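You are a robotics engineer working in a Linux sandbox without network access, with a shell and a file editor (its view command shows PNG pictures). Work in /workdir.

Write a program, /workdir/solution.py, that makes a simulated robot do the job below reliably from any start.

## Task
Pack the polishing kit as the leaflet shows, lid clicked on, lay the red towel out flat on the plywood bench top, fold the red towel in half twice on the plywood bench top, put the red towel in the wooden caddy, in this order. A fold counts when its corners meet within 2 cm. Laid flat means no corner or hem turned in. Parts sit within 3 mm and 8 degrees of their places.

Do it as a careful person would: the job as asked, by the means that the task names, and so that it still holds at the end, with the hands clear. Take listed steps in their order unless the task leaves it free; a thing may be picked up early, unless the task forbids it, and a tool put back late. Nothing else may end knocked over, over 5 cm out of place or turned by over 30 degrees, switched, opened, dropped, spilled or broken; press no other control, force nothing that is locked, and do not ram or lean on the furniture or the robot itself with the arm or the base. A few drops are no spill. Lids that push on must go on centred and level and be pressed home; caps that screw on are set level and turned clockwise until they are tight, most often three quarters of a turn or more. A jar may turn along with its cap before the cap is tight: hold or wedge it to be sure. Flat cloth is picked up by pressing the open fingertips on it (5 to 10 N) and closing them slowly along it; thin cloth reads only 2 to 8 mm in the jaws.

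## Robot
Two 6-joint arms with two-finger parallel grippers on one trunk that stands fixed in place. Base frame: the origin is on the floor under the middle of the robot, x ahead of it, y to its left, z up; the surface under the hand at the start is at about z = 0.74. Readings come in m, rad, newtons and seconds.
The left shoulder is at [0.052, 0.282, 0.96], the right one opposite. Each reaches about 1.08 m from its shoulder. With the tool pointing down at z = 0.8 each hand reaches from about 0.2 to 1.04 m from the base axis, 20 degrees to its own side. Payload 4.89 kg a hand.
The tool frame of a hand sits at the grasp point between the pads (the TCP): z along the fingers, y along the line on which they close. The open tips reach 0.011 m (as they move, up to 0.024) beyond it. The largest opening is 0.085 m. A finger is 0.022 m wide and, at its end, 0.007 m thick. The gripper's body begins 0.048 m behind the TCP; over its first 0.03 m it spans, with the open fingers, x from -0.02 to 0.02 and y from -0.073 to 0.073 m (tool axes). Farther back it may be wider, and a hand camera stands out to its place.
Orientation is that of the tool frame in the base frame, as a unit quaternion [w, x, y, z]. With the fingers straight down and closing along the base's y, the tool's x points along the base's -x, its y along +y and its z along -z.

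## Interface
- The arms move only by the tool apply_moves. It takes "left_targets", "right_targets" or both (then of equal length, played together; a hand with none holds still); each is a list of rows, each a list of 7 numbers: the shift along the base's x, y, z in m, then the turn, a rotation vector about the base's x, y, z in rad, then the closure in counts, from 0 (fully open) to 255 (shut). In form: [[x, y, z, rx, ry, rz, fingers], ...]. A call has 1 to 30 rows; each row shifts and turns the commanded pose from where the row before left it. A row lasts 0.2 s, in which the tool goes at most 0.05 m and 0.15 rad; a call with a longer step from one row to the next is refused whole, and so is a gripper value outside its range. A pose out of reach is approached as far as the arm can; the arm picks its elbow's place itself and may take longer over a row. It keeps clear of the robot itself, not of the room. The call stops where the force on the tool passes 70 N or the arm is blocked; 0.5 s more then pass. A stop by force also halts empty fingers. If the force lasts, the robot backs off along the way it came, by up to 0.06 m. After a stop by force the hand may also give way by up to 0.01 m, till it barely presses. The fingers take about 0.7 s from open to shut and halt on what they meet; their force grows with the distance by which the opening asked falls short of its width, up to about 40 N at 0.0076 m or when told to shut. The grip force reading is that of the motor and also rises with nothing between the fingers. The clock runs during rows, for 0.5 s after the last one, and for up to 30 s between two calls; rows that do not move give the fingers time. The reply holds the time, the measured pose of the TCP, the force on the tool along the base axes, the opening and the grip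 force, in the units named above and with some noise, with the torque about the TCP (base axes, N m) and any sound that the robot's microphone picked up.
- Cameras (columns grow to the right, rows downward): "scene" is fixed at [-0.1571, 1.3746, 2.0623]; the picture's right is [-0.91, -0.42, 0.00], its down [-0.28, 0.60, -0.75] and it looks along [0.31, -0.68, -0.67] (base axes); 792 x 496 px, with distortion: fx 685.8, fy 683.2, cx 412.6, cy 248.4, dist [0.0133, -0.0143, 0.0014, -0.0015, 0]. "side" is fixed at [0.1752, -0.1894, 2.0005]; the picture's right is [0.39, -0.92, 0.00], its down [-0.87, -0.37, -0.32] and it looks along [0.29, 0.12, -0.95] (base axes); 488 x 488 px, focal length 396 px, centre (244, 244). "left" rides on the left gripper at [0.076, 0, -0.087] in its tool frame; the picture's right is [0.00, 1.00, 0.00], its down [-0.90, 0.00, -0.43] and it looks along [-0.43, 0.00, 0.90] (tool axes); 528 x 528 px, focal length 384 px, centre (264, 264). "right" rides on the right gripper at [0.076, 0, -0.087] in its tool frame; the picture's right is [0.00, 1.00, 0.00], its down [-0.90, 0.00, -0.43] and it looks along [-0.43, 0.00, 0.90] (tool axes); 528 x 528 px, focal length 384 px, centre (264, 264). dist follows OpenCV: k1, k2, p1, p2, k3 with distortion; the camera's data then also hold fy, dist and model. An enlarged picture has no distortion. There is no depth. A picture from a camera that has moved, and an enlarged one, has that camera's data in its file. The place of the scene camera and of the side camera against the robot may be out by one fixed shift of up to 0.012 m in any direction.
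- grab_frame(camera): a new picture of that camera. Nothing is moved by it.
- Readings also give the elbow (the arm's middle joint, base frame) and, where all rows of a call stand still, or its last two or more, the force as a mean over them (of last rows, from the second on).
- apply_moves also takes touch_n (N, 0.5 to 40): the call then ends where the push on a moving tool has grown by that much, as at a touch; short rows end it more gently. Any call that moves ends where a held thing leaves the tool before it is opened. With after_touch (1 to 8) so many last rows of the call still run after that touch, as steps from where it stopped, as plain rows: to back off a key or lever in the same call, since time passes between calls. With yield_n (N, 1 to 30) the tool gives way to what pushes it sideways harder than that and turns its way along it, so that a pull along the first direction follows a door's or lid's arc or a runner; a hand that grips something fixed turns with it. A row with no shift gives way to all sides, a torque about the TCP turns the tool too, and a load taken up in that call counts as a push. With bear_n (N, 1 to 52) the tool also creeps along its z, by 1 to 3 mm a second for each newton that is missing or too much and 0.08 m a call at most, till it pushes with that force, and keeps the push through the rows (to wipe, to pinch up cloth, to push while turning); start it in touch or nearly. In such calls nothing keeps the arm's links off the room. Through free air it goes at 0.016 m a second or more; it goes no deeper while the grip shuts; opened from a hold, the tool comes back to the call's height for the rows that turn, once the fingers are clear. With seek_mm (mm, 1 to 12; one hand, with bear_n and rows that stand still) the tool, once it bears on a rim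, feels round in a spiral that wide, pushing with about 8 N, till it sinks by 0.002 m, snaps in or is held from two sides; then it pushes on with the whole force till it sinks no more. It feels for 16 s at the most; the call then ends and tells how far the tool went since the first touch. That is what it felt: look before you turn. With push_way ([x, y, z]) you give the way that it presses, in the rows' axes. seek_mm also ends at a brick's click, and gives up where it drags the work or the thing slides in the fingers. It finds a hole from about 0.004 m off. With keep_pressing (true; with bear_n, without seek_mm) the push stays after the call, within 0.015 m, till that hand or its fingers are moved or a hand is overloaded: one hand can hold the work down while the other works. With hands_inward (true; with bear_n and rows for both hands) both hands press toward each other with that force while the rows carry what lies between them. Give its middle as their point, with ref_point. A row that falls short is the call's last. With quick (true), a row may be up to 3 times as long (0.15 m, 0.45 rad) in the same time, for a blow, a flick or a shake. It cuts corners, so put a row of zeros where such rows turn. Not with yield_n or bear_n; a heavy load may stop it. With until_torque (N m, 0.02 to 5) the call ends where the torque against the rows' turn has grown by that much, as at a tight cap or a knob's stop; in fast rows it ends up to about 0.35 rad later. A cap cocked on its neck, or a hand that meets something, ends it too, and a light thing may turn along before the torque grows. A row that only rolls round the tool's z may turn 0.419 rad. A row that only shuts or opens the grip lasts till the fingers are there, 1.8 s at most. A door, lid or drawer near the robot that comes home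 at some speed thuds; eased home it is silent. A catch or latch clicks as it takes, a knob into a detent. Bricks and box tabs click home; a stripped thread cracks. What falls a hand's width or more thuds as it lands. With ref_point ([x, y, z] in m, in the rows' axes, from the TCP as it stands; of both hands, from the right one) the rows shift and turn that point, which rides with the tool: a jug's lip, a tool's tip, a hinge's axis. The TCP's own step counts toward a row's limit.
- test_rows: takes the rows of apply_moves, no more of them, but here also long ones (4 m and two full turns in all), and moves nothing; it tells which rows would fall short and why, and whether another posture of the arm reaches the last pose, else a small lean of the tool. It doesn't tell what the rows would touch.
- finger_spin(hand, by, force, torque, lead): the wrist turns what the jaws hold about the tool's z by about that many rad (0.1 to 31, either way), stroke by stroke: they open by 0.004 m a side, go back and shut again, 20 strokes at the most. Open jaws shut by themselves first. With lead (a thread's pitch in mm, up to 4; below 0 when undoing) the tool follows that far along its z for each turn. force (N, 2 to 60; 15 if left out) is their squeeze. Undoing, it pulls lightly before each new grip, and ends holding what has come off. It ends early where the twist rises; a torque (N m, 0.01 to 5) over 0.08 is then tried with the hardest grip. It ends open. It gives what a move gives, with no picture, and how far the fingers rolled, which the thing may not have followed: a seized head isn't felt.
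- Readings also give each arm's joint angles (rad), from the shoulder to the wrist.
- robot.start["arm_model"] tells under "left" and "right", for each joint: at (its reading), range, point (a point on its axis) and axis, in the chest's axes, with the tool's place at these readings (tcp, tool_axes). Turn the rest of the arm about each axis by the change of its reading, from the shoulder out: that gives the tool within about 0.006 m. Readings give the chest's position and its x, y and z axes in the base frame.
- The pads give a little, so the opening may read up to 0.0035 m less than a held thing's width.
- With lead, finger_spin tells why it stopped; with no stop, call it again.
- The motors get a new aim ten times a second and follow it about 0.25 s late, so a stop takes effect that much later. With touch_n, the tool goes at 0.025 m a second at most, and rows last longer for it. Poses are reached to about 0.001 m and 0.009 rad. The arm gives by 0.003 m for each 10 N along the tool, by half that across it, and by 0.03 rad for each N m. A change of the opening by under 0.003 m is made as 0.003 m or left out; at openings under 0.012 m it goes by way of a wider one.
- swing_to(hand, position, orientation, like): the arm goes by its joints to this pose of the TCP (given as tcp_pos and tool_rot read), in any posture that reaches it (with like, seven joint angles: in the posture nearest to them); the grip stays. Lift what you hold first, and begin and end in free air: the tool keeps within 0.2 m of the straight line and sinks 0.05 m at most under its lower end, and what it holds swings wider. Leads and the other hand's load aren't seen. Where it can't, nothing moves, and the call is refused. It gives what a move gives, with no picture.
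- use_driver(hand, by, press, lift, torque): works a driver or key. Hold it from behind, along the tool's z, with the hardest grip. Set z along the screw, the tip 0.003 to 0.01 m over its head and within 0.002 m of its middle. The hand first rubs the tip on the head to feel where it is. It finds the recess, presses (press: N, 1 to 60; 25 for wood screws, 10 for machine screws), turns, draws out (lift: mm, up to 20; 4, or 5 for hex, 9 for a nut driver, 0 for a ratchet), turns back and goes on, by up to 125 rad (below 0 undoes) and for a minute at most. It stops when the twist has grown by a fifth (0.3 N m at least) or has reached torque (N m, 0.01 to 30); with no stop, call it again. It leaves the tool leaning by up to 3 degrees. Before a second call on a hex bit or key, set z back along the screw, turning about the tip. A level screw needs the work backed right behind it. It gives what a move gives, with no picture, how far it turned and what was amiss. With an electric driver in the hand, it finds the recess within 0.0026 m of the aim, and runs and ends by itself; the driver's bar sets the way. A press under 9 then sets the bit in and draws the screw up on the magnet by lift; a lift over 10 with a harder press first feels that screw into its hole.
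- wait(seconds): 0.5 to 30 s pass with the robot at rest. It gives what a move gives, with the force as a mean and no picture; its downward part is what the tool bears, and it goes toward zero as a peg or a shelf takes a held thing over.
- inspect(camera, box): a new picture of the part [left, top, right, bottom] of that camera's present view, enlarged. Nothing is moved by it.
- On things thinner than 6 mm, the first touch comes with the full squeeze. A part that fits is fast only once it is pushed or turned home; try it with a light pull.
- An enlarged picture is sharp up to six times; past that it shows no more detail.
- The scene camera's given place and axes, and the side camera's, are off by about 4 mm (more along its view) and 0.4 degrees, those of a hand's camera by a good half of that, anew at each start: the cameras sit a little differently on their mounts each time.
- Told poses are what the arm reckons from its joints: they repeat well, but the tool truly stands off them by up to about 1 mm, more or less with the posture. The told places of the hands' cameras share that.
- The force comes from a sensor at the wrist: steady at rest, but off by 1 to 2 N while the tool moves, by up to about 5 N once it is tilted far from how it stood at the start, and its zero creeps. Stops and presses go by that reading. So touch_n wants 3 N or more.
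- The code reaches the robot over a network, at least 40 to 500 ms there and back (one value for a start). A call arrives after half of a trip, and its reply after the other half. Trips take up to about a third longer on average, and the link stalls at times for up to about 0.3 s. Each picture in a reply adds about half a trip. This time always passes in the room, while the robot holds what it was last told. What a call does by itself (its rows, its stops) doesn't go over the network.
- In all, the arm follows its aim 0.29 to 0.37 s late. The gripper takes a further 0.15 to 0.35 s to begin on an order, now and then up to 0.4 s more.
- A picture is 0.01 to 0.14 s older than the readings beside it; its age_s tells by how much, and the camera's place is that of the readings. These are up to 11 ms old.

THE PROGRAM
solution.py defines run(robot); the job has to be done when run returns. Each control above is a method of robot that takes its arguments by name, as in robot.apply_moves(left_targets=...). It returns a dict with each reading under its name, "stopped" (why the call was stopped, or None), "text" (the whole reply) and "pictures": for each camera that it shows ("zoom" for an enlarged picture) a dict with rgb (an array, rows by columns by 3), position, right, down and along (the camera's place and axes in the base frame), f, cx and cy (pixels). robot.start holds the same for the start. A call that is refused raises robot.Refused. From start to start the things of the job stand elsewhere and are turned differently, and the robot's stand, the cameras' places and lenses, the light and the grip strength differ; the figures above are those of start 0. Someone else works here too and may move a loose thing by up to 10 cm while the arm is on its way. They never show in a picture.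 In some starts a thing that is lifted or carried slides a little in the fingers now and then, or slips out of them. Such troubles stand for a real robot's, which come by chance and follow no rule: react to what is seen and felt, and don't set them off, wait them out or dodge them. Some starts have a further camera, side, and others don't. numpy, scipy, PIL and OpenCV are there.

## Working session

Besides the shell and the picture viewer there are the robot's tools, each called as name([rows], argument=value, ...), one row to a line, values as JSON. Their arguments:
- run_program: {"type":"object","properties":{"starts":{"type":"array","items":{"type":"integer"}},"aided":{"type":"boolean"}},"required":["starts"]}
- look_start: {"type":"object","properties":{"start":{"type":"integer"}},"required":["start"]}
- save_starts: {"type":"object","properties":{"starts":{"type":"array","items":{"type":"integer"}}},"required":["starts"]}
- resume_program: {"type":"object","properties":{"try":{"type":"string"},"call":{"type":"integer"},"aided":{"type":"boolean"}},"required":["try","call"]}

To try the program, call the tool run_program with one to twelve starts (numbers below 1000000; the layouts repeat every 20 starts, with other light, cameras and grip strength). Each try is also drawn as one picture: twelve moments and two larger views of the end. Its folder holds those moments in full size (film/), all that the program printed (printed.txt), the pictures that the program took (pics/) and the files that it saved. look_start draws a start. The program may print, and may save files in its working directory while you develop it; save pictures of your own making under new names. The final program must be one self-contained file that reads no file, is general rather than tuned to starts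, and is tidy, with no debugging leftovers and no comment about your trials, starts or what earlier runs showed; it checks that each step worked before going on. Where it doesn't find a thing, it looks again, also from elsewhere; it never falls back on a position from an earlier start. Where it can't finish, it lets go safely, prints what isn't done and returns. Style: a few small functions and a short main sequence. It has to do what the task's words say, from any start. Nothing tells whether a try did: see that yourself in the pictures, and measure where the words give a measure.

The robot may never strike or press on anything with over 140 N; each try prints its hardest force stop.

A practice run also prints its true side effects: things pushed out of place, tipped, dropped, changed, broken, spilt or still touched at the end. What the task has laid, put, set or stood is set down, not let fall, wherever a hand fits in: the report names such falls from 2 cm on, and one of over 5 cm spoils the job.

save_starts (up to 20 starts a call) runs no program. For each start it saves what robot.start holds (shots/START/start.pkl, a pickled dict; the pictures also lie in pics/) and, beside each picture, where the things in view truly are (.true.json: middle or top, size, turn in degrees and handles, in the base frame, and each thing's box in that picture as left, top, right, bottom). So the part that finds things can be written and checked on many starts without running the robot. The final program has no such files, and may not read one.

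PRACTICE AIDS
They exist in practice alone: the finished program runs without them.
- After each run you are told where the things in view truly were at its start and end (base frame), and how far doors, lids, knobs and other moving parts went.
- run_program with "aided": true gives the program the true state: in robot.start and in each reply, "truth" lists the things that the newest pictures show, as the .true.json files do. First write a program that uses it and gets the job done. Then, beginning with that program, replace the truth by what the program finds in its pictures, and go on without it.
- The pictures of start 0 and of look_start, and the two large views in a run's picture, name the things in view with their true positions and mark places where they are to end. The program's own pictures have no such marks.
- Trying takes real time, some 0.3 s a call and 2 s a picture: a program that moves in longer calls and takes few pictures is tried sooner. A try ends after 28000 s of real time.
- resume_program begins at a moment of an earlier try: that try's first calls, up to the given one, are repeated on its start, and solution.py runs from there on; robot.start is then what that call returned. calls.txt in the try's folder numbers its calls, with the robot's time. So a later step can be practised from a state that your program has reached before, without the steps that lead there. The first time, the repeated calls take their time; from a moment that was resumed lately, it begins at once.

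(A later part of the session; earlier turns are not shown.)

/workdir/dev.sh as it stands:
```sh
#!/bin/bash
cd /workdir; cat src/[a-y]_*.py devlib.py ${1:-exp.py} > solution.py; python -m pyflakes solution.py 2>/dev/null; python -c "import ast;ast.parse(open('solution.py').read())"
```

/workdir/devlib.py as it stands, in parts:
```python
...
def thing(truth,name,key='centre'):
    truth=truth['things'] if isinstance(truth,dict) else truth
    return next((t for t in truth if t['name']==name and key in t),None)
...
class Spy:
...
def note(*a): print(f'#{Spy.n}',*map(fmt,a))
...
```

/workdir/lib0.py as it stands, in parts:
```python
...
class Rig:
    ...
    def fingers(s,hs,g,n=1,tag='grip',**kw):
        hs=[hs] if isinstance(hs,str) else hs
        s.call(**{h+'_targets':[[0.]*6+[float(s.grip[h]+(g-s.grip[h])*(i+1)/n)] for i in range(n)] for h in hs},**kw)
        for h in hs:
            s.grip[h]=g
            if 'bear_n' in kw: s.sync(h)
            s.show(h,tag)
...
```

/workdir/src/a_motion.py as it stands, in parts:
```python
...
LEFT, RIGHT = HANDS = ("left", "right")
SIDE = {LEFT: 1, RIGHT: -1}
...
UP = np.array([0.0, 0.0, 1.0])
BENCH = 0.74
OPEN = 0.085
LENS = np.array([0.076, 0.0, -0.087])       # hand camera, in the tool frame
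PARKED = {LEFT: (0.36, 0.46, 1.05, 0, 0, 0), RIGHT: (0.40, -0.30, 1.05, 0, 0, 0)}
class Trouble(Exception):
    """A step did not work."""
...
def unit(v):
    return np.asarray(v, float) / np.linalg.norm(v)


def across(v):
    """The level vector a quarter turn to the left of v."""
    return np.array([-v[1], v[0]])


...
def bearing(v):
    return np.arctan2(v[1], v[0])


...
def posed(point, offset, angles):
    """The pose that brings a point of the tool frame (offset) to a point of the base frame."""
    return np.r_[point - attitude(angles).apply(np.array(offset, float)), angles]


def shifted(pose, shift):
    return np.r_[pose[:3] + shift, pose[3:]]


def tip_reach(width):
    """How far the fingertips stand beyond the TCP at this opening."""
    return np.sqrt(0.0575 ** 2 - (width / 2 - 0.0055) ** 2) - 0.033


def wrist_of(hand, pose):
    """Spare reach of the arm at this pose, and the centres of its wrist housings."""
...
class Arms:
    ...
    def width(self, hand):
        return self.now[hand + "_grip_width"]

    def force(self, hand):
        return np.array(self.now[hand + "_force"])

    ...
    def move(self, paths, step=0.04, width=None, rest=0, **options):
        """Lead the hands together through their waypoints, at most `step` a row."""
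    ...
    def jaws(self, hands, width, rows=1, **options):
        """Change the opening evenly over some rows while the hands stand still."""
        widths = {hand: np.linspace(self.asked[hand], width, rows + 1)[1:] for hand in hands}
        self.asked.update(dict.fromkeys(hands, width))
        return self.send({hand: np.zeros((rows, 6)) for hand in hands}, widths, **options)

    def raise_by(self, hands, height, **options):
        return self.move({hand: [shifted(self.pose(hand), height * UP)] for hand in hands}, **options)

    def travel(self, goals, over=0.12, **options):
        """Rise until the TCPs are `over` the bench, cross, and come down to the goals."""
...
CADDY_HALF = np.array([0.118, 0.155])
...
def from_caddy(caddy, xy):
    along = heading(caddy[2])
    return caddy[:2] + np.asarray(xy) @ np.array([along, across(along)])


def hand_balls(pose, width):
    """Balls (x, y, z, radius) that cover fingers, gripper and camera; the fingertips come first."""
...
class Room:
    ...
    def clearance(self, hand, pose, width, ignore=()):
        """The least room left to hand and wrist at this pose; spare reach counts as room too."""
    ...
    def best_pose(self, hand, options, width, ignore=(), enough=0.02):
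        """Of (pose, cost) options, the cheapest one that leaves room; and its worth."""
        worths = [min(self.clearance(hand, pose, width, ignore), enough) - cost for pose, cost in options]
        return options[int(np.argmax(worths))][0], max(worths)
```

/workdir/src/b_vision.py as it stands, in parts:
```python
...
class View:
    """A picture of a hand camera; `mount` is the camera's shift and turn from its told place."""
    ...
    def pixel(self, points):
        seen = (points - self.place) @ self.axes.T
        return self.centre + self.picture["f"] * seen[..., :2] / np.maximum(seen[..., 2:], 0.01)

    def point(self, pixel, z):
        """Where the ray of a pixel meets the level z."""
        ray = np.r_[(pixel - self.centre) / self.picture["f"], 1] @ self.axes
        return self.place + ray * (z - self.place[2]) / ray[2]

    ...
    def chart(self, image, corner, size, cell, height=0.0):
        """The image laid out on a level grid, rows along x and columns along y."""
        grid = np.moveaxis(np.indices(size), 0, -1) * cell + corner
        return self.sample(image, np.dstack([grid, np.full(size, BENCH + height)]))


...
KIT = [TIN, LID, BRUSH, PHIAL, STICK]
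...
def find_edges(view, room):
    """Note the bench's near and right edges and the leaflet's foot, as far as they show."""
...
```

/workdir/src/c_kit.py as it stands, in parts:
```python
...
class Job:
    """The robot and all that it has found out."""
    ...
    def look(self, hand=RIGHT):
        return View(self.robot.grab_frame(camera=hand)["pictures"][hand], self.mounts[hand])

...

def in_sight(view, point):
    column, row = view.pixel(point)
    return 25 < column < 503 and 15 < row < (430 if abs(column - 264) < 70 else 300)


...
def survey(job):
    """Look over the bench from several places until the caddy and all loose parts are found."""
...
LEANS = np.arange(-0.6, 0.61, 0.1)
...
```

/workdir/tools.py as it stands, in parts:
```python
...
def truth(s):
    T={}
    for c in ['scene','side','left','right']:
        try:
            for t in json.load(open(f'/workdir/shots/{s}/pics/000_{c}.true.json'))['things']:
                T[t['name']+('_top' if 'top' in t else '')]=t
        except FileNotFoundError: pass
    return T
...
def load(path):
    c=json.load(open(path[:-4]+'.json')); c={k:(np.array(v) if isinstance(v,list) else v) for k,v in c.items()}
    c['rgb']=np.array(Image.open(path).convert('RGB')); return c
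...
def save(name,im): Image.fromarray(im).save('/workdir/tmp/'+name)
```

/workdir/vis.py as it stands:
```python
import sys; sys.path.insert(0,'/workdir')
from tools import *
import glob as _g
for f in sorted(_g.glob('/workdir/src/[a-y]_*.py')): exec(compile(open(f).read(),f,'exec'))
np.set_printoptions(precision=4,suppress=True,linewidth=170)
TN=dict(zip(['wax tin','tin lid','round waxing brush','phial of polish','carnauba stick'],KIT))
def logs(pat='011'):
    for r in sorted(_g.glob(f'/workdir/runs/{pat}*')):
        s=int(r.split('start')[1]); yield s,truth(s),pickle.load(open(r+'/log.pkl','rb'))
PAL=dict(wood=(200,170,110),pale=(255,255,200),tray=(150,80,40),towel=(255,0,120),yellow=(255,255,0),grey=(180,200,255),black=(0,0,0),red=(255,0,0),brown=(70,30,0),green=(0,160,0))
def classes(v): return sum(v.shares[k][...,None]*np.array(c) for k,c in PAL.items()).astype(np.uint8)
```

View /workdir/tmp/sheet.png

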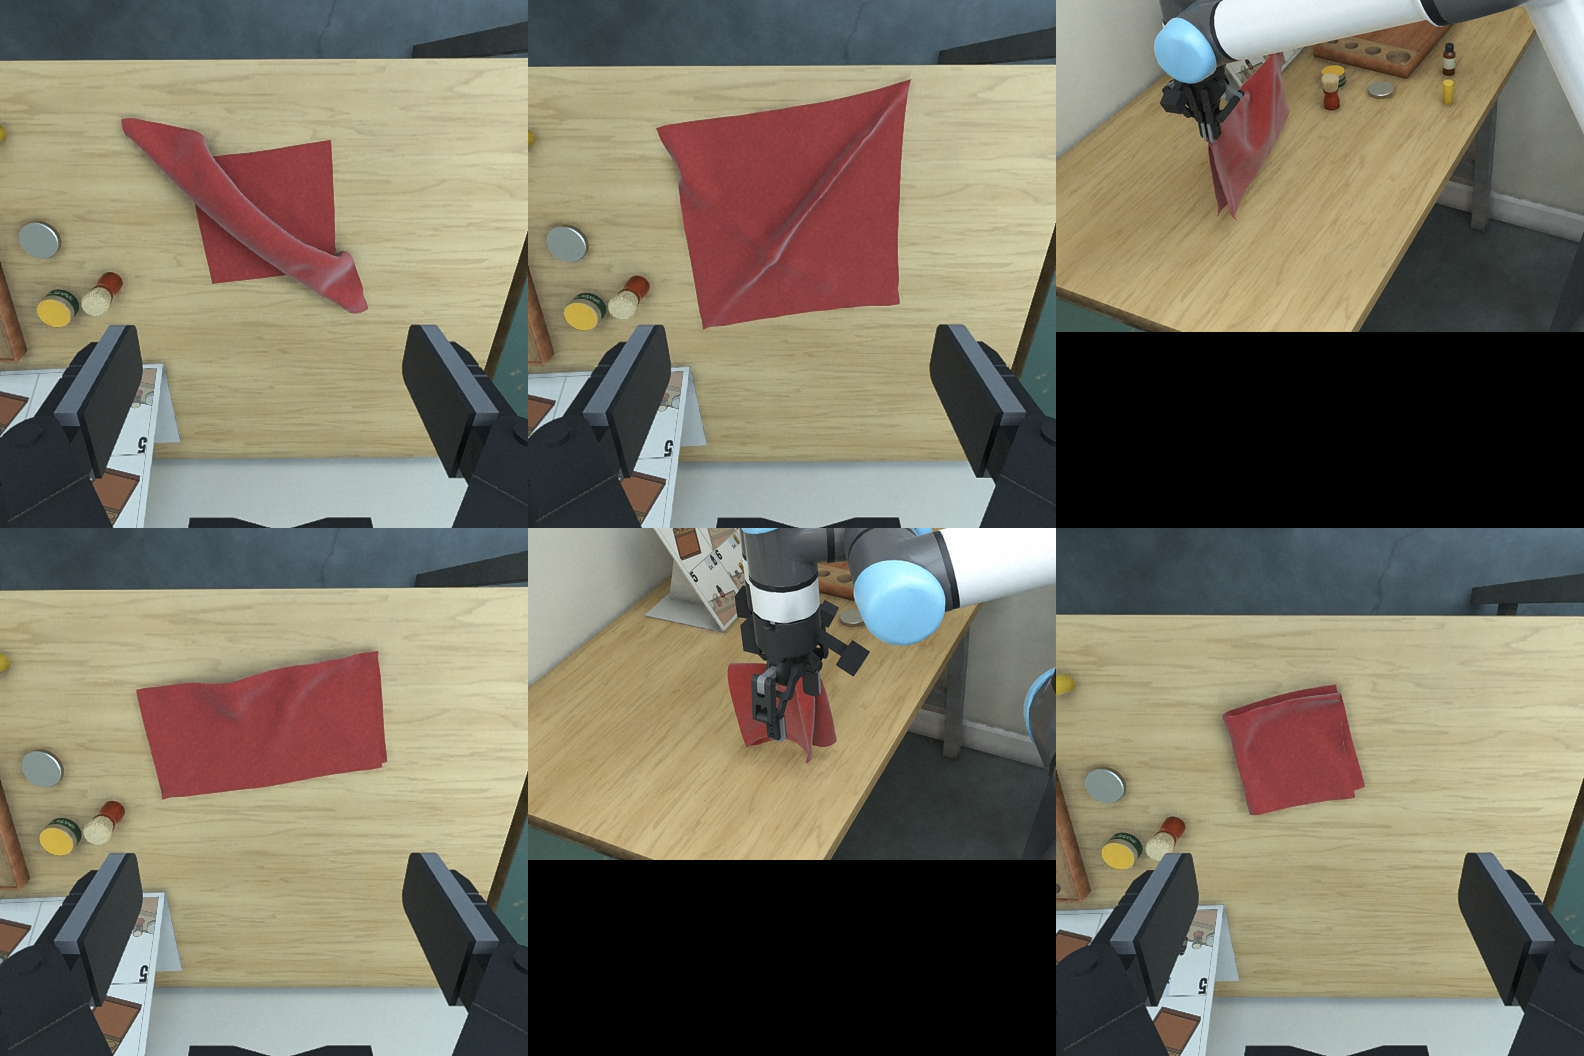

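```bash
cd /workdir && cat > tmp/t8.py <<'E'
from vis import *
fs=[f for r in ('007_start1/','007_start2/','007_start9/','007_start11/') for f in sorted(glob.glob(f'/workdir/runs/{r}pics/0[1-9]*left.png'))]
ims=[]
for f in fs:
    v=View(load(f)); im=v.picture['rgb'].copy()
    m=np.uint8(v.shares['towel']>0.5)
    cs,_=cv2.findContours(m,cv2.RETR_EXTERNAL,cv2.CHAIN_APPROX_NONE)
    cv2.drawContours(im,cs,-1,(0,0,255),1)
    ims.append(im[30:380,90:440])
ims+= [ims[0]*0]*(-len(ims)%4)
save('a.png',np.vstack([np.hstack(ims[i:i+4]) for i in range(0,len(ims),4)]))
E
./py tmp/t8.py; for s in 2 9 11; do cat runs/007_start$s/printed.txt | grep -v '^\['; done
```

```text
pinch [(0.0021, 5.3, 0.7652), (0.0024, 5.6, 0.7658)]
TOWEL  ([[0.583, 0.307, 0.741], [0.562, 0.041, 0.743], [0.798, 0.145, 0.741], [0.828, 0.396, 0.743]], 0.45, 0.789)
pinch [(0.0024, 5.2, 0.7656), (0.0024, 5.6, 0.7659)]
TOWEL  ([[0.553, 0.323, 0.759], [0.584, 0.03, 0.749], [0.823, 0.134, 0.742], [0.842, 0.386, 0.757]], 0.56, 0.77)
sides [0.2958 0.2946 0.2606 0.2527]
pinch [(0.0032, 5.3, 0.7667), (0.0028, 7.0, 0.7665)]
TOWEL  ([[0.762, 0.218, 0.741], [0.679, 0.04, 0.741], [0.773, 0.332, 0.753], [0.744, 0.362, 0.741]], 0.4, 0.784)
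gaps 0.1451206394693739 0.3067572330035594
pinch [(0.0066, 7.6, 0.7663)]
TOWEL  ([[0.715, 0.218, 0.741], [0.664, 0.075, 0.741], [0.67, 0.251, 0.763], [0.697, 0.282, 0.741]], 0.2, 0.797)
pinch [(0.0021, 4.8, 0.7662), (0.0021, 6.0, 0.7656)]
TOWEL  ([[0.666, 0.239, 0.741], [0.586, -0.012, 0.741], [0.843, 0.032, 0.741], [0.929, 0.269, 0.741]], 0.46, 0.783)
pinch [(0.0023, 5.8, 0.7661), (0.0016, 6.5, 0.7654)]
TOWEL  ([[0.603, 0.311, 0.747], [0.609, -0.006, 0.741], [0.917, -0.034, 0.745], [0.908, 0.274, 0.741]], 0.83, 0.768)
sides [0.3072 0.3171 0.3093 0.3081]
pinch [(0.0016, 4.5, 0.7663), (0.0023, 6.1, 0.7655)]
TOWEL  ([[0.763, 0.285, 0.741], [0.707, -0.038, 0.741], [0.741, -0.032, 0.741], [0.733, 0.295, 0.744]], 0.5, 0.766)
gaps 0.03162277660168382 0.03452535300326417
pinch [(0.006, 5.8, 0.7658)]
TOWEL  ([[0.715, 0.146, 0.741], [0.703, 0.119, 0.741], [0.731, 0.104, 0.744], [0.704, 0.137, 0.744]], 0.28, 0.771)
pinch [(0.0017, 6.4, 0.7651), (0.0021, 5.0, 0.7661)]
TOWEL  ([[0.587, 0.345, 0.741], [0.493, 0.1, 0.741], [0.748, 0.134, 0.741], [0.858, 0.357, 0.741]], 0.46, 0.787)
pinch [(0.0021, 5.1, 0.7652), (0.0008, 6.3, 0.7663)]
TOWEL  ([[0.526, 0.424, 0.747], [0.5, 0.103, 0.741], [0.792, 0.045, 0.741], [0.845, 0.365, 0.741]], 0.9, 0.762)
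sides [0.3244 0.3221 0.2977 0.3244]
pinch [(0.0023, 6.1, 0.7653), (0.004, 5.8, 0.7666)]
TOWEL  ([[0.733, 0.4, 0.741], [0.694, 0.074, 0.741], [0.698, 0.066, 0.744], [0.736, 0.39, 0.746]], 0.49, 0.774)
gaps 0.01044030650891056 0.008944271909999154
pinch [(0.0021, 5.6, 0.7666)]
TOWEL  ([[0.667, 0.347, 0.741], [0.678, 0.045, 0.741], [0.721, 0.159, 0.747], [0.732, 0.224, 0.743]], 0.33, 0.776)
```

View /workdir/tmp/a.png

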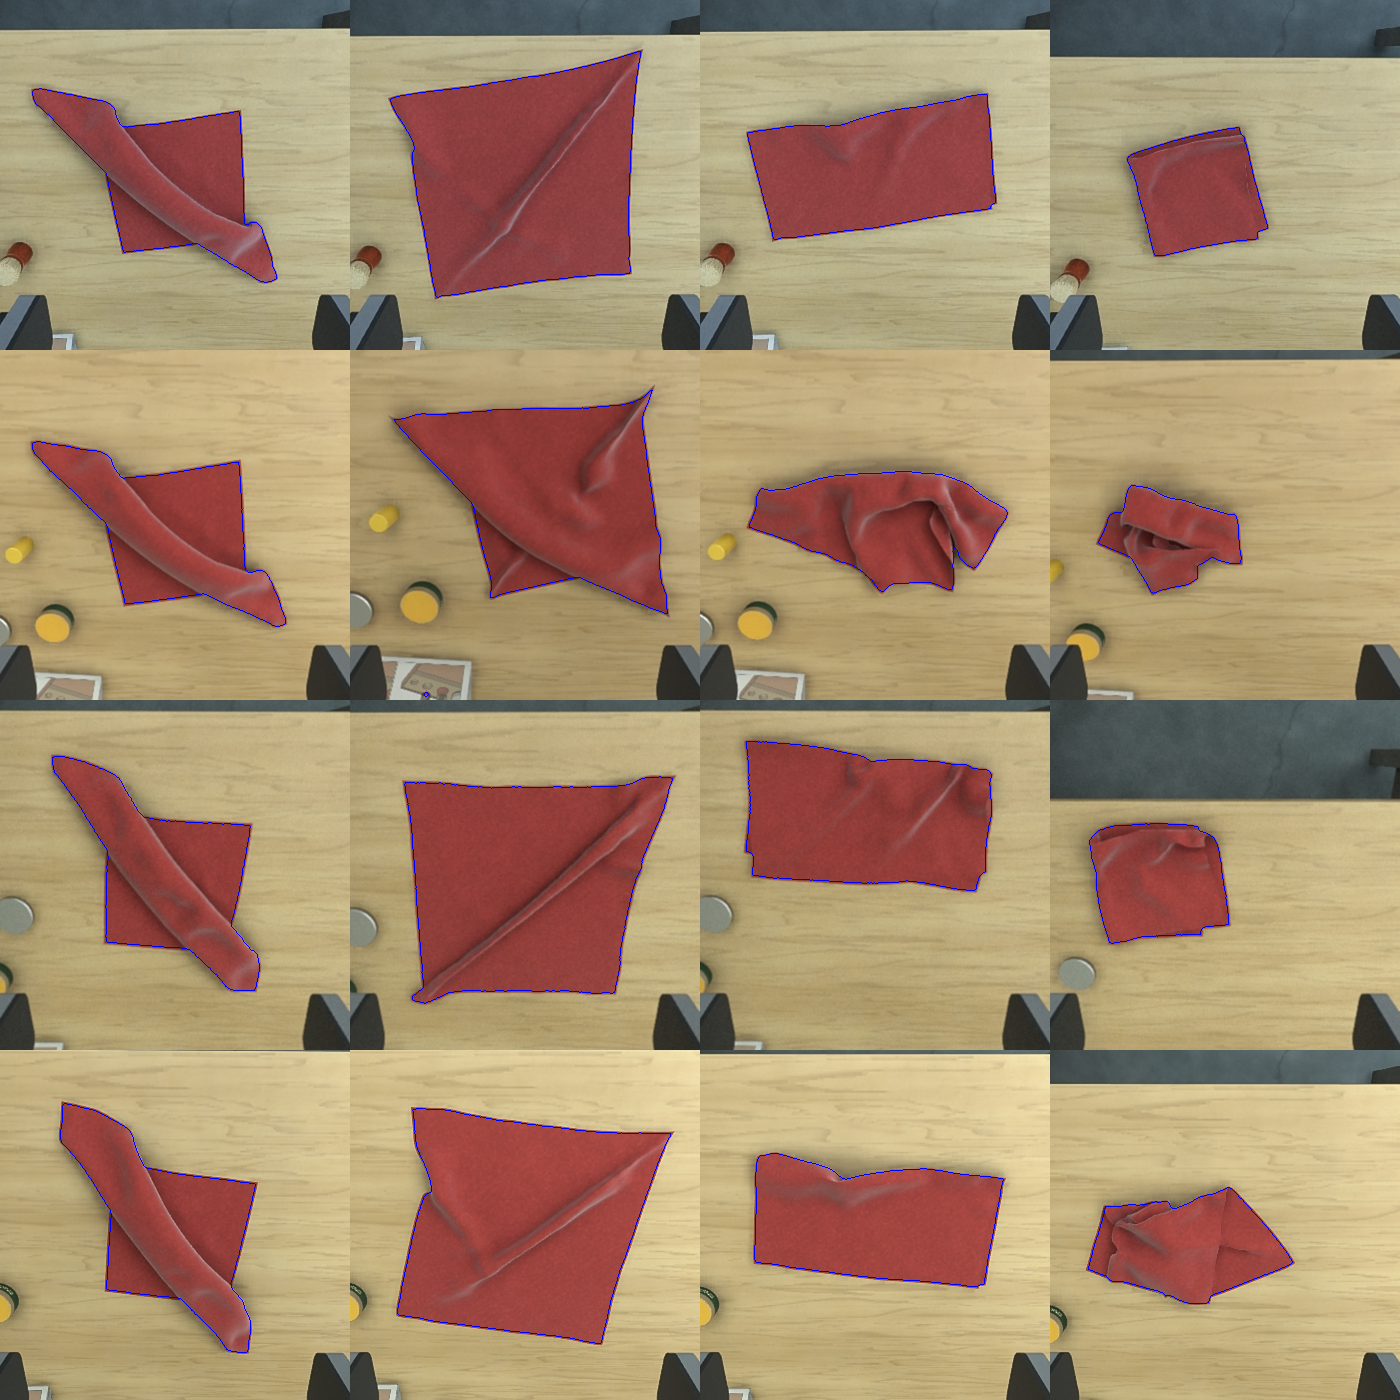

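```bash
cd /workdir && cat runs/007_start2/printed.txt | cut -c1-260; echo; cat runs/007_start11/printed.txt | cut -c1-260
```

```text
pinch [(0.0021, 5.3, 0.7652), (0.0024, 5.6, 0.7658)]
TOWEL  ([[0.583, 0.307, 0.741], [0.562, 0.041, 0.743], [0.798, 0.145, 0.741], [0.828, 0.396, 0.743]], 0.45, 0.789)
[12]  r p=[0.7696 0.1574 0.8569] F=[0.2, -0.6, 0.0] w=0.0304
[13]  r p=[0.7693 0.158  0.7652] F=[-0.6, -1.2, 2.7] w=0.0304
pinch [(0.0024, 5.2, 0.7656), (0.0024, 5.6, 0.7659)]
[16] pull l p=[0.5845 0.3054 0.7973] F=[0.6, 0.0, -0.2] w=0.0024
[16] pull r p=[0.7885 0.1498 0.7948] F=[-0.9, -0.5, 0.4] w=0.0024
[17]  l p=[0.5845 0.3052 0.7971] F=[0.3, -0.2, -0.1] w=0.0357
[17]  r p=[0.7885 0.1499 0.7949] F=[-1.2, -0.6, 0.4] w=0.0347
[18]  l p=[0.5843 0.3052 0.8267] F=[0.2, -0.1, -0.8] w=0.0353
[18]  r p=[0.7866 0.1484 0.8252] F=[-0.5, -0.2, 0.0] w=0.0347
[19]  l p=[0.5842 0.3053 0.8602] F=[0.3, 0.5, -0.7] w=0.0353
[19]  r p=[0.7865 0.1482 0.8251] F=[-0.9, -0.3, -0.7] w=0.0347
[20]  r p=[ 0.3845 -0.3067  0.9753] F=[-0.5, 0.4, -0.9] w=0.0347
[21]  l p=[0.6435 0.1832 1.1354] F=[0.1, 0.3, -0.5] w=0.0851
TOWEL  ([[0.553, 0.323, 0.759], [0.584, 0.03, 0.749], [0.823, 0.134, 0.742], [0.842, 0.386, 0.757]], 0.56, 0.77)
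sides [0.2958 0.2946 0.2606 0.2527]
[23]  l p=[0.7529 0.2912 0.8222] F=[0.1, -0.1, 0.0] w=0.0301
[23]  r p=[0.6379 0.146  0.7859] F=[-0.3, -0.7, -0.5] w=0.0301
[24]  l p=[0.7517 0.29   0.7683] F=[-0.7, -0.4, 0.8] w=0.0304 stops so far: 1, the hardest at 79 N stopped in row 4 (right hand): the force on the tool passed its limit at 79 N (the readings are from after the
[24]  r p=[0.6408 0.1479 0.7618] F=[-2.1, -0.5, 0.5] w=0.0766 stops so far: 1, the hardest at 79 N stopped in row 4 (right hand): the force on the tool passed its limit at 79 N (the readings are from after the
pinch [(0.0032, 5.3, 0.7667), (0.0028, 7.0, 0.7665)]
[27]  r p=[0.7922 0.1046 0.9384] F=[-0.1, 5.0, -0.6] w=0.0021 stops so far: 1, the hardest at 79 N
[29]  r p=[0.6112 0.0992 0.7639] F=[7.7, 0.8, 12.9] w=0.0018 stops so far: 1, the hardest at 79 N
[30]  r p=[0.6115 0.0987 0.7641] F=[-0.9, 0.4, 0.0] w=0.0347 stops so far: 1, the hardest at 79 N
[31]  r p=[0.607  0.0992 0.7869] F=[0.0, -0.5, 0.3] w=0.0347 stops so far: 1, the hardest at 79 N
[32]  r p=[0.6069 0.0989 0.8865] F=[0.1, -0.2, -0.8] w=0.0347 stops so far: 1, the hardest at 79 N
[33]  r p=[ 0.4383 -0.3507  1.0373] F=[-0.2, -0.7, -0.9] w=0.0347 stops so far: 1, the hardest at 79 N
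TOWEL  ([[0.762, 0.218, 0.741], [0.679, 0.04, 0.741], [0.773, 0.332, 0.753], [0.744, 0.362, 0.741]], 0.4, 0.784)
gaps 0.1451206394693739 0.3067572330035594
[37]  r p=[0.6505 0.2569 0.8474] F=[-0.6, -0.4, 1.0] w=0.0595 stops so far: 1, the hardest at 79 N
[38]  r p=[0.6509 0.257  0.7599] F=[-2.1, -1.7, 17.1] w=0.0623 stops so far: 1, the hardest at 79 N
pinch [(0.0066, 7.6, 0.7663)]
[41]  r p=[0.6633 0.2656 0.8685] F=[-0.1, -0.1, 0.0] w=0.0038 stops so far: 1, the hardest at 79 N
[43]  r p=[0.6347 0.1344 0.7691] F=[0.3, -1.5, 3.4] w=0.0038 stops so far: 2, the hardest at 88 N stopped in row 16 (right hand): the force on the tool passed its limit at 88 N (the readings are from after th
TOWEL  ([[0.715, 0.218, 0.741], [0.664, 0.075, 0.741], [0.67, 0.251, 0.763], [0.697, 0.282, 0.741]], 0.2, 0.797)

pinch [(0.0017, 6.4, 0.7651), (0.0021, 5.0, 0.7661)]
TOWEL  ([[0.587, 0.345, 0.741], [0.493, 0.1, 0.741], [0.748, 0.134, 0.741], [0.858, 0.357, 0.741]], 0.46, 0.787)
pinch [(0.0021, 5.1, 0.7652), (0.0008, 6.3, 0.7663)]
[16] pull l p=[0.5447 0.4002 0.7667] F=[-0.1, -0.4, 0.1] w=0.0021
[16] pull r p=[0.7899 0.0799 0.7663] F=[-0.9, 0.6, 2.3] w=0.0008
TOWEL  ([[0.526, 0.424, 0.747], [0.5, 0.103, 0.741], [0.792, 0.045, 0.741], [0.845, 0.365, 0.741]], 0.9, 0.762)
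sides [0.3244 0.3221 0.2977 0.3244]
pinch [(0.0023, 6.1, 0.7653), (0.004, 5.8, 0.7666)]
TOWEL  ([[0.733, 0.4, 0.741], [0.694, 0.074, 0.741], [0.698, 0.066, 0.744], [0.736, 0.39, 0.746]], 0.49, 0.774)
gaps 0.01044030650891056 0.008944271909999154
[37]  r p=[0.6359 0.2428 0.855 ] F=[-0.1, 0.2, 0.0] w=0.0304
pinch [(0.0021, 5.6, 0.7666)]
[41]  r p=[0.6393 0.2807 0.8895] F=[0.6, -0.5, -1.2] w=0.0021
[43]  r p=[0.6232 0.0925 0.7679] F=[0.4, -1.9, 4.7] w=0.0021 stops so far: 1, the hardest at 84 N stopped in row 20 (right hand): the force on the tool passed its limit at 84 N (the readings are from after th
TOWEL  ([[0.667, 0.347, 0.741], [0.678, 0.045, 0.741], [0.721, 0.159, 0.747], [0.732, 0.224, 0.743]], 0.33, 0.776)
```

```bash
cd /workdir && cat > tmp/t9.py <<'E'
from vis import *
for s in range(0,60):
    T=truth(s); t=T['red towel']; c=np.array(t['own_corners']); b=T['plywood bench top_top']; x0=b['top'][0]-0.34
    cad=T['wooden caddy']; cc=np.array([*cad['centre'][:2],np.radians(cad['yaw'])]); pts=from_caddy(cc,np.array([[1,1],[1,-1],[-1,1],[-1,-1]])*CADDY_HALF)
    if s<20 or s%10==0: print(s,'x0 %.3f'%x0,'diag %.3f'%np.linalg.norm(c[1]-c[3]),'ang %.0f'%np.degrees(bearing(c[3]-c[1])),'mid',((c[1]+c[3])[:2]/2-[x0,0]).round(3),t['lies_open'],'caddy ymax %.3f'%pts[:,1].max(),'left edge %.2f'%(b['top'][1]+0.595), 'tray',np.round(T['wooden caddy_top']['top'][:2],2), cad['yaw'])
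E
./py tmp/t9.py
```

```text
0 x0 0.350 diag 0.461 ang 52 mid [0.179 0.192] 0.68 caddy ymax -0.190 left edge 0.61 tray [ 0.56 -0.32] -96.0
1 x0 0.450 diag 0.462 ang 50 mid [0.19  0.191] 0.68 caddy ymax -0.199 left edge 0.56 tray [ 0.75 -0.4 ] -2.0
2 x0 0.450 diag 0.461 ang 52 mid [0.245 0.222] 0.68 caddy ymax -0.170 left edge 0.61 tray [ 0.62 -0.37] 6.0
3 x0 0.500 diag 0.462 ang 54 mid [0.173 0.214] 0.68 caddy ymax -0.157 left edge 0.61 tray [ 0.72 -0.37] 12.0
4 x0 0.500 diag 0.462 ang 44 mid [0.187 0.216] 0.68 caddy ymax -0.188 left edge 0.61 tray [ 0.7  -0.41] -19.0
5 x0 0.550 diag 0.461 ang 38 mid [0.222 0.09 ] 0.68 caddy ymax -0.359 left edge 0.46 tray [ 0.8  -0.48] 88.0
6 x0 0.550 diag 0.460 ang 64 mid [0.233 0.106] 0.68 caddy ymax -0.299 left edge 0.51 tray [ 0.79 -0.42] 88.0
7 x0 0.500 diag 0.462 ang 46 mid [0.2 0.2] 0.68 caddy ymax -0.147 left edge 0.61 tray [ 0.66 -0.27] -91.0
8 x0 0.500 diag 0.461 ang 43 mid [0.224 0.252] 0.67 caddy ymax -0.140 left edge 0.61 tray [ 0.76 -0.28] 104.0
9 x0 0.550 diag 0.461 ang 40 mid [0.208 0.132] 0.68 caddy ymax -0.333 left edge 0.51 tray [ 0.83 -0.54] 8.0
10 x0 0.350 diag 0.461 ang 72 mid [0.215 0.224] 0.68 caddy ymax -0.186 left edge 0.61 tray [ 0.64 -0.39] 8.0
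11 x0 0.450 diag 0.461 ang 36 mid [0.221 0.234] 0.68 caddy ymax -0.170 left edge 0.61 tray [ 0.66 -0.4 ] -31.0
12 x0 0.500 diag 0.462 ang 54 mid [0.239 0.16 ] 0.68 caddy ymax -0.247 left edge 0.56 tray [ 0.76 -0.46] -11.0
13 x0 0.500 diag 0.461 ang 66 mid [0.196 0.191] 0.68 caddy ymax -0.195 left edge 0.56 tray [ 0.64 -0.31] -90.0
14 x0 0.350 diag 0.461 ang 39 mid [0.232 0.257] 0.68 caddy ymax -0.165 left edge 0.61 tray [ 0.54 -0.32] -116.0
15 x0 0.500 diag 0.461 ang 60 mid [0.24  0.182] 0.68 caddy ymax -0.208 left edge 0.56 tray [ 0.69 -0.35] -103.0
16 x0 0.350 diag 0.462 ang 65 mid [0.209 0.241] 0.68 caddy ymax -0.145 left edge 0.61 tray [ 0.55 -0.31] -122.0
17 x0 0.450 diag 0.461 ang 61 mid [0.185 0.241] 0.68 caddy ymax -0.192 left edge 0.61 tray [ 0.69 -0.41] 18.0
18 x0 0.550 diag 0.463 ang 42 mid [0.207 0.152] 0.67 caddy ymax -0.281 left edge 0.51 tray [ 0.81 -0.48] 3.0
19 x0 0.450 diag 0.461 ang 36 mid [0.207 0.258] 0.68 caddy ymax -0.187 left edge 0.61 tray [ 0.68 -0.41] 23.0
20 x0 0.350 diag 0.461 ang 52 mid [0.179 0.192] 0.68 caddy ymax -0.190 left edge 0.61 tray [ 0.56 -0.32] -96.0
30 x0 0.350 diag 0.461 ang 72 mid [0.215 0.224] 0.68 caddy ymax -0.186 left edge 0.61 tray [ 0.64 -0.39] 8.0
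40 x0 0.350 diag 0.461 ang 52 mid [0.179 0.192] 0.68 caddy ymax -0.190 left edge 0.61 tray [ 0.56 -0.32] -96.0
50 x0 0.350 diag 0.461 ang 72 mid [0.215 0.224] 0.68 caddy ymax -0.186 left edge 0.61 tray [ 0.64 -0.39] 8.0
```

```bash
cd /workdir && python - <<'E'
import re
p='src/c_kit.py'; s=open(p).read()
s=s.replace('''def in_sight(view, point):
    column, row = view.pixel(point)
    return 25 < column < 503 and 15 < row < (430 if abs(column - 264) < 70 else 300)
''','''def in_sight(view, points):
    """Whether the points lie within the picture and clear of the open fingers."""
    column, row = view.pixel(points).T
    return (abs(column - 264) < 250) & (10 < row) & (row < np.where(abs(column - 264) < 100, 450, 310))
''')
open(p,'w').write(s)
E
cat > src/d_towel.py <<'E'
# ---------------------------------------------------------------- seeing the towel

TOWEL = 0.326
DIAGONAL = TOWEL * np.sqrt(2)


def outline_in(view, height=0.002):
    """The outline of the towel as this picture shows it, in points a millimetre apart, or None."""
    cell, corner = 0.001, np.array([0.2, -0.8])
    mask = np.uint8(view.chart(view.shares["towel"], corner, (1000, 1500), cell, height) > 0.5)
    contours = [contour for contour in cv2.findContours(mask, cv2.RETR_EXTERNAL, cv2.CHAIN_APPROX_NONE)[0]
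                if cv2.contourArea(contour) > 5000]
    return corner + cell * max(contours, key=cv2.contourArea)[:, 0, ::-1] if contours else None


def area_of(outline):
    return cv2.contourArea(np.float32(outline))


def box_of(outline):
    """The smallest rectangle round the outline: its middle and its half sides, the longer one first."""
    corners = cv2.boxPoints(cv2.minAreaRect(np.float32(outline))).astype(float)
    return corners.mean(axis=0), *sorted(np.diff(corners[:3], axis=0) / 2, key=np.linalg.norm, reverse=True)


def look_down(job, xy, span, yaw=0.0):
    """Bring the left camera over this point, high enough to take in a span; the right hand stands back."""
    offset = LENS + max(0.35, 1.3 * span) * np.array([-0.2, 0, 0.98])
    options = [(posed(at(xy), offset, (yaw, lean, 0)), 0.03 * abs(lean - 0.2)) for lean in LEANS]
    job.arms.travel({LEFT: job.room.best_pose(LEFT, options, OPEN)[0], RIGHT: PARKED[RIGHT]}, 0.15, width=OPEN, rest=2)
    return job.look(LEFT)


def see_towel(job, near, span=DIAGONAL):
    """The whole outline of the towel, which is first looked for near this point."""
    for y in (0.2, 0.0, 0.35, 0.2):
        view = look_down(job, near, span)
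        outline = outline_in(view)
        if outline is not None and in_sight(view, np.c_[outline, [BENCH] * len(outline)]).all():
            return outline
        near, span = (job.room.front + 0.2, y) if outline is None else box_of(outline)[0], DIAGONAL
    raise Trouble("cannot see the whole towel")


@dataclass
class Tip:
    """A point of the outline, the way from it into the cloth, and the angle of the outline there."""
    point: np.ndarray
    inward: np.ndarray
    angle: float

    @classmethod
    def at(cls, outline, index):
        rays = np.roll(outline, -index, axis=0) - outline[index]
        beyond = np.flatnonzero(np.linalg.norm(rays, axis=1) > 0.045)
        first, second = unit(rays[beyond[0]]), unit(rays[beyond[-1]])
        return cls(outline[index], unit(first + second + 1e-9), np.arccos(np.clip(first @ second, -1, 1)))

    def inset(self, depth):
        return self.point + depth * self.inward


def tips_of(outline):
    """The ends of the outline's longest chord, and the points farthest to either side of it."""
    hull = cv2.convexHull(np.float32(outline), returnPoints=False)[:, 0]
    spans = np.linalg.norm(outline[hull, None] - outline[hull], axis=2)
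    ends = hull[list(np.unravel_index(spans.argmax(), spans.shape))]
    aside = outline @ across(outline[ends[1]] - outline[ends[0]])
    return [[Tip.at(outline, index) for index in pair] for pair in (ends, (aside.argmin(), aside.argmax()))]


# ---------------------------------------------------------------- handling the towel

def share_out(points):
    """Which hand takes which of two points."""
    return dict(zip(HANDS, sorted(points, key=lambda point: -point[1] - 0.3 * point[0])))


def tip_pose(point, angles):
    """The pose that has the lower edge of the shut fingertips at this point."""
    return posed(point + 0.011 * abs(np.sin(angles[1])) * UP, (0, 0, tip_reach(0.0)), angles)


def gap_between(left, right):
    """The room between the two hands and wrists at these poses."""
    first, second = [np.r_[hand_balls(pose, 0.03), np.c_[wrist_of(hand, pose)[1], [0.06] * 3]]
                     for hand, pose in zip(HANDS, (left, right))]
    return (np.linalg.norm(first[:, None, :3] - second[:, :3], axis=2) - first[:, None, 3] - second[:, 3]).min()


def plan_routes(room, routes, turns=(-np.pi, 0, np.pi)):
    """Poses for routes of (fingertip point, yaw), each hand turned and leaning as suits it best."""
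    options = []
    for hand, route in routes.items():
        plans = [[tip_pose(point, (yaw + turn, lean, 0)) for point, yaw in route] for turn, lean in product(turns, LEANS)]
        rated = [(min(0.02, *(room.clearance(hand, pose, 0.03) for pose in poses)) - 0.015 * abs(poses[0][4])
                  - 0.002 * abs(poses[0][3]), poses) for poses in plans if max(abs(pose[3]) for pose in poses) < 2.2]
        options.append(sorted(rated, key=lambda option: -option[0])[:20])

    def worth(choice):
        gaps = map(gap_between, *(poses for _, poses in choice)) if len(choice) == 2 else [1]
        return sum(rating for rating, _ in choice) + min(0.05, *gaps)

    best = max(product(*options), key=worth)
    note("plan", float(worth(best)), *[(round(r, 3), np.round(p[0][3:5], 2).tolist()) for r, p in best])
    return {hand: poses for hand, (_, poses) in zip(routes, best)}


def jaw_yaw(closing):
    """The yaw, within a quarter turn of zero, at which the jaws close along this direction."""
    return bearing(closing) % np.pi - np.pi / 2


def press_on(job, plan, width, force):
    """Set the fingertips on the cloth at the first poses of the plan."""
    arms = job.arms
    arms.travel({hand: shifted(poses[0], 0.06 * UP) for hand, poses in plan.items()}, 0.15, width=width, rest=1)
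    arms.move({hand: [shifted(poses[0], 0.008 * UP)] for hand, poses in plan.items()}, step=0.02)
    if max(np.linalg.norm(arms.pose(hand)[:3] - poses[0][:3] - 0.008 * UP) for hand, poses in plan.items()) > 0.005:
        note("short", *[arms.pose(hand)[:3] - poses[0][:3] for hand, poses in plan.items()])
        raise Trouble("a hand does not get to its place on the towel")
    arms.jaws(list(plan), width, rows=6, bear_n=force, push_way=[0, 0, -1])


def pinch(job, plan, width):
    """Gather the cloth between the fingertips at the first poses of the plan."""
    press_on(job, plan, width, 6)
    job.arms.jaws(list(plan), 0.0, rows=int(width / 0.004), bear_n=6, push_way=[0, 0, -1])
    note("pinch", *[(job.arms.width(h), round(job.arms.force(h)[2], 1), round(job.arms.pose(h)[2] - plan[h][0][2], 4)) for h in plan])


def follow(job, plan, first, last=None, **options):
    """Lead the hands through a stretch of the plan."""
    job.arms.move({hand: poses[first:last] for hand, poses in plan.items()}, **options)
    miss = max(np.linalg.norm(job.arms.pose(hand)[:3] - poses[:last][-1][:3]) for hand, poses in plan.items())
    if miss > 0.004 or job.arms.now["stopped"]:
        note("miss", miss, job.arms.now["stopped"])


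def release(job, hands, width):
    """Open the fingers and lift them off the cloth."""
    job.arms.jaws(hands, width, rows=4)
    job.arms.move({hand: [shifted(job.arms.pose(hand), height * UP) for height in (0.01, 0.02, 0.05)] for hand in hands}, step=0.02)


def tent(job, ends, height=0.14):
    """Lift the towel by two opposite corners, so that the other two fall out, and set it down again."""
    spots = share_out([tip.inset(0.035) for tip in ends])
    yaw = jaw_yaw(across(spots[LEFT] - spots[RIGHT]))
    plan = plan_routes(job.room, {hand: [(at(spot, z), yaw) for z in (0, height, 0.005)] for hand, spot in spots.items()})
    pinch(job, plan, 0.03)
    follow(job, plan, 1, 2, step=0.02)
    follow(job, plan, 2, step=0.02)
    release(job, HANDS, 0.035)


def smooth(job, tips, middle, way, force=4, over=0.005):
    """Draw two opposite corners apart under the fingertips."""
    spots = share_out([tip.inset(0.03) for tip in tips])
    way = way * np.sign(way @ (spots[LEFT] - spots[RIGHT]))
    routes = {hand: [(at(spot), 0), (at(middle + SIDE[hand] * way * (DIAGONAL / 2 - 0.03 + over)), 0)] for hand, spot in spots.items()}
    plan = plan_routes(job.room, routes, np.arange(-1.6, 1.7, 0.4))
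    press_on(job, plan, 0.0, force)
    job.arms.move({hand: [np.r_[poses[1][:2], job.arms.pose(hand)[2:]]] for hand, poses in plan.items()},
                  step=0.01, bear_n=force, push_way=[0, 0, -1])
    note("smooth", *[job.arms.force(h) for h in plan], *[job.arms.pose(h)[:3] - plan[h][1][:3] for h in plan])
    job.arms.raise_by(HANDS, 0.05, step=0.02)


def hang_and_lay(job, spots, closing, length, ends, way, width, ratio=1.1, layers=0.005, keep=None):
    """Pinch at the spots, lift until the cloth hangs free, and lay it out along `way` with the hands at `ends`."""
    high = length + 0.025
    yaw = jaw_yaw(closing)
    turn = 0.0
    if len(spots) == 2:
        turn = (bearing(ends[LEFT] - ends[RIGHT]) - bearing(spots[LEFT] - spots[RIGHT]) + np.pi) % (2 * np.pi) - np.pi
    routes = {}
    for hand, spot in spots.items():
        start = ends[hand] - way * (length * ratio + 0.025)
        routes[hand] = [(at(spot), yaw), (at(spot, 0.6 * high), yaw), (at(start, high), yaw + turn),
                        (at(start + 0.035 * way, length), yaw + turn), (at(ends[hand], layers), yaw + turn)]
    plan = plan_routes(job.room, routes)
    pinch(job, plan, width)
    follow(job, plan, 1, 3, step=0.02, rest=4)
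    snap(job)
    follow(job, plan, 3, step=0.012)
    release(job, list(spots), width + 0.005)


E
cat >> devlib.py <<'E'
def snap(job,size=0.6):
    c=job.robot.start['pictures'].get('scene')
    if c is None: c=getattr(job,'scene',None) or job.robot.grab_frame(camera='scene')['pictures']['scene']; job.scene=c
    p=(job.arms.pose(RIGHT)[:3]*0.7+job.arms.pose(LEFT)[:3]*0.3) if job.arms.pose(RIGHT)[1]>-0.15 else job.arms.pose(RIGHT)[:3]
    p[2]=0.85; d=p-c['position']; z=d@c['along']; u=c['cx']+c['f']*(d@c['right'])/z; v=c['cy']+c['f']*(d@c['down'])/z; h=size/z*c['f']/2
    job.robot.inspect(camera='scene',box=[int(max(u-h,0)),int(max(v-h,0)),int(min(u+h,792)),int(min(v+h,496))])
def tw(tag,outline=None):
    t=thing(Spy.last['truth'],'red towel') if 'truth' in Spy.last else None
    if not t: return note('TW',tag,'no truth')
    c=np.array(t['own_corners']); D=lambda i,j:int(1000*np.linalg.norm(c[i,:2]-c[j,:2]))
    extra=''
    if outline is not None:
        m,a,b=box_of(outline); extra='box %d x %d fill %.3f area %.3f'%(2000*np.linalg.norm(a),2000*np.linalg.norm(b),area_of(outline)/4/np.linalg.norm(a)/np.linalg.norm(b),area_of(outline)/TOWEL**2)
    note('TW',tag,'open',t['lies_open'],'top',int(1000*(t['top_z']-0.74)),'01,12,23,30,02,13:',D(0,1),D(1,2),D(2,3),D(3,0),D(0,2),D(1,3),extra)
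    if max(D(0,2),D(1,3))<380: print('      ',(1000*(c-[*c[0,:2],0.74])).round().astype(int).tolist())
    return c[:,:2]
def prepare(robot):
    job=Job(Spy(robot)); job.packed=list(KIT)
    job.arms.travel({LEFT: PARKED[LEFT], RIGHT: (0.48, -0.3, 1.2, 0, 0, 0)}, rest=1,width=OPEN)
    find_edges(job.look(), job.room); survey(job)
    return job
E
cat > exp.py <<'E'
def run(robot):
    job=prepare(robot); room=job.room; arms=job.arms
    ymax=from_caddy(room.caddy,np.array([[1,1],[1,-1],[-1,1],[-1,-1]])*CADDY_HALF)[:,1].max()
    home=np.array([room.front+0.2,ymax+0.25])
    o=see_towel(job,(room.front+0.21,0.2)); c=tw('start',o)
    L={52:1,50:1,46:7,39:14,65:16}[min((52,50,46,39,65),key=lambda a:abs(a-np.degrees(bearing(c[3]-c[1]))))]
    ends,sides=tips_of(o); note('L',L,[round(t.angle,2) for t in ends+sides])
    tent(job,ends)
    o=see_towel(job,box_of(o)[0]); c=tw('tent',o); ends,sides=tips_of(o); note([round(t.angle,2) for t in ends+sides])
    if L in (1,14):
        for k in range(3):
            smooth(job,sides,(ends[0].point+ends[1].point)/2,unit(across(ends[0].point-ends[1].point)),force=4 if L==1 else 2.5,over=0.0 if L==1 else 0.01)
            o=see_towel(job,box_of(o)[0]); c=tw('smooth',o); ends,sides=tips_of(o); note([round(t.angle,2) for t in ends+sides])
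    else:
        tips=sorted(ends+sides,key=lambda t:t.point[0]); pair=[min(ends,key=lambda t:t.point[0]),min(sides,key=lambda t:t.point[0])]
        spots=share_out([t.inset(0.03) for t in pair]); way=np.array([-1.,0]) if L==7 else np.array([1.,0])
        E={h:home+way*0.142+[0,SIDE[h]*0.14] for h in HANDS}
        hang_and_lay(job,spots,spots[LEFT]-spots[RIGHT] if L==7 else across(spots[LEFT]-spots[RIGHT]),0.305,E,way,0.03)
        o=see_towel(job,home); c=tw('laid',o)
    # fold 1
    m,a,b=box_of(o); v,u=(a,b) if abs(unit(a)[1])>0.7 else (b,a); u=unit(u)*np.sign(u[0])
    spots=share_out([m+s*(v-0.02*unit(v)) for s in (1,-1)]); half=np.linalg.norm(v)-0.02
    E={h:np.array([room.front+0.06,home[1]+SIDE[h]*half]) for h in HANDS}
    hang_and_lay(job,spots,u,0.155,E,np.array([-1.,0]),0.03)
    o=see_towel(job,(room.front+0.14,home[1]),0.35); c=tw('fold1',o)
    m,a,b=box_of(o); way=unit(a)*np.sign(a[1])*(1 if L in (1,7) else -1)
    spots=share_out([m+s*(b-0.022*unit(b)) for s in (1,-1)])
    hang_and_lay(job,spots,a,0.15,{h:p+way*0.08 for h,p in spots.items()},way,0.045,layers=0.008)
    o=see_towel(job,m,0.25); c=tw('fold2',o)
E
./dev.sh
```

```text
(no output)
```

resume_program(try="013_start1", call=118, aided=true)

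```text
start 1: the program crashed; ended at 295 s after 29 calls; force stops 0; side effects: none; picture: runs/015_start1/film.png
truly, at the start (base frame, m): wooden caddy middle [0.749, -0.358, 0.755], turned -2.0 degrees; wax tin middle [0.777, -0.127, 0.755], turned -88.0 degrees; round waxing brush middle [0.739, -0.043, 0.776], turned 24.0 degrees; phial of polish middle [0.561, -0.261, 0.776], turned -47.0 degrees; carnauba stick middle [0.521, -0.15, 0.765], turned 50.0 degrees; tin lid middle [0.668, -0.132, 0.745], turned -139.0 degrees; red towel middle [0.634, 0.195, 0.744], its own corners [[0.594, 0.167, 0.742], [0.493, 0.013, 0.741], [0.634, 0.237, 0.742], [0.787, 0.369, 0.741]], 68% lying open; plywood bench top top [0.79, -0.035, 0.74], turned -90.0 degrees; wooden caddy top [0.748, -0.395, 0.745], turned -2.0 degrees
truly, at the end (base frame, m): wooden caddy middle [0.748, -0.358, 0.755], turned -1.0 degrees; wax tin middle [0.674, -0.244, 0.767], turned -77.0 degrees; round waxing brush middle [0.736, -0.246, 0.788], turned 25.0 degrees; phial of polish middle [0.791, -0.247, 0.788], turned -47.0 degrees; carnauba stick middle [0.839, -0.248, 0.777], turned 51.0 degrees; tin lid middle [0.674, -0.244, 0.779], turned -82.0 degrees; red towel middle [0.638, 0.184, 0.744], its own corners [[0.545, 0.212, 0.743], [0.424, 0.121, 0.74], [0.7, 0.198, 0.751], [0.849, 0.244, 0.741]], 66% lying open; plywood bench top top [0.79, -0.035, 0.74], turned -90.0 degrees; wooden caddy top [0.747, -0.395, 0.745], turned -1.0 degrees; leaflet middle [1.002, -0.187, 0.873], turned -87.0 degrees
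#6 TW start open 0.680 top 25 01,12,23,30,02,13: 184 264 202 279 80 461 box 439 x 217 fill 0.730 area 0.656
#6 L 1 [np.float64(1.59), np.float64(1.59), np.float64(2.24), np.float64(2.21)]
#6 plan 0.086 (np.float64(0.018), [0.88, -0.0]) (np.float64(0.018), [0.88, -0.0])
#10 pinch (0.0, np.float64(4.9), np.float64(0.0012)) (0.0, np.float64(5.1), np.float64(0.0014))
#16 TW tent open 0.650 top 28 01,12,23,30,02,13: 186 265 202 278 78 463 box 441 x 207 fill 0.728 area 0.629
#16 [np.float64(1.46), np.float64(1.46), np.float64(2.27), np.float64(2.27)]
#16 plan 0.087 (np.float64(0.02), [-0.0, -0.0]) (np.float64(0.017), [-0.0, -0.2])
#20 smooth [-0.6 -0.8  0.3] [ 0.2 -2.4  4.3] [ 0.3  0.  -0. ] [-0.   0.6 -0.2]
Traceback (most recent call last):
  File "solution.py", line 1083, in run
    o=see_towel(job,box_of(o)[0]); c=tw('smooth',o); ends,sides=tips_of(o); note([round(t.angle,2) for t in ends+sides])
  File "solution.py", line 875, in see_towel
    raise Trouble("cannot see the whole towel")
<run_path>.Trouble: cannot see the whole towel
```

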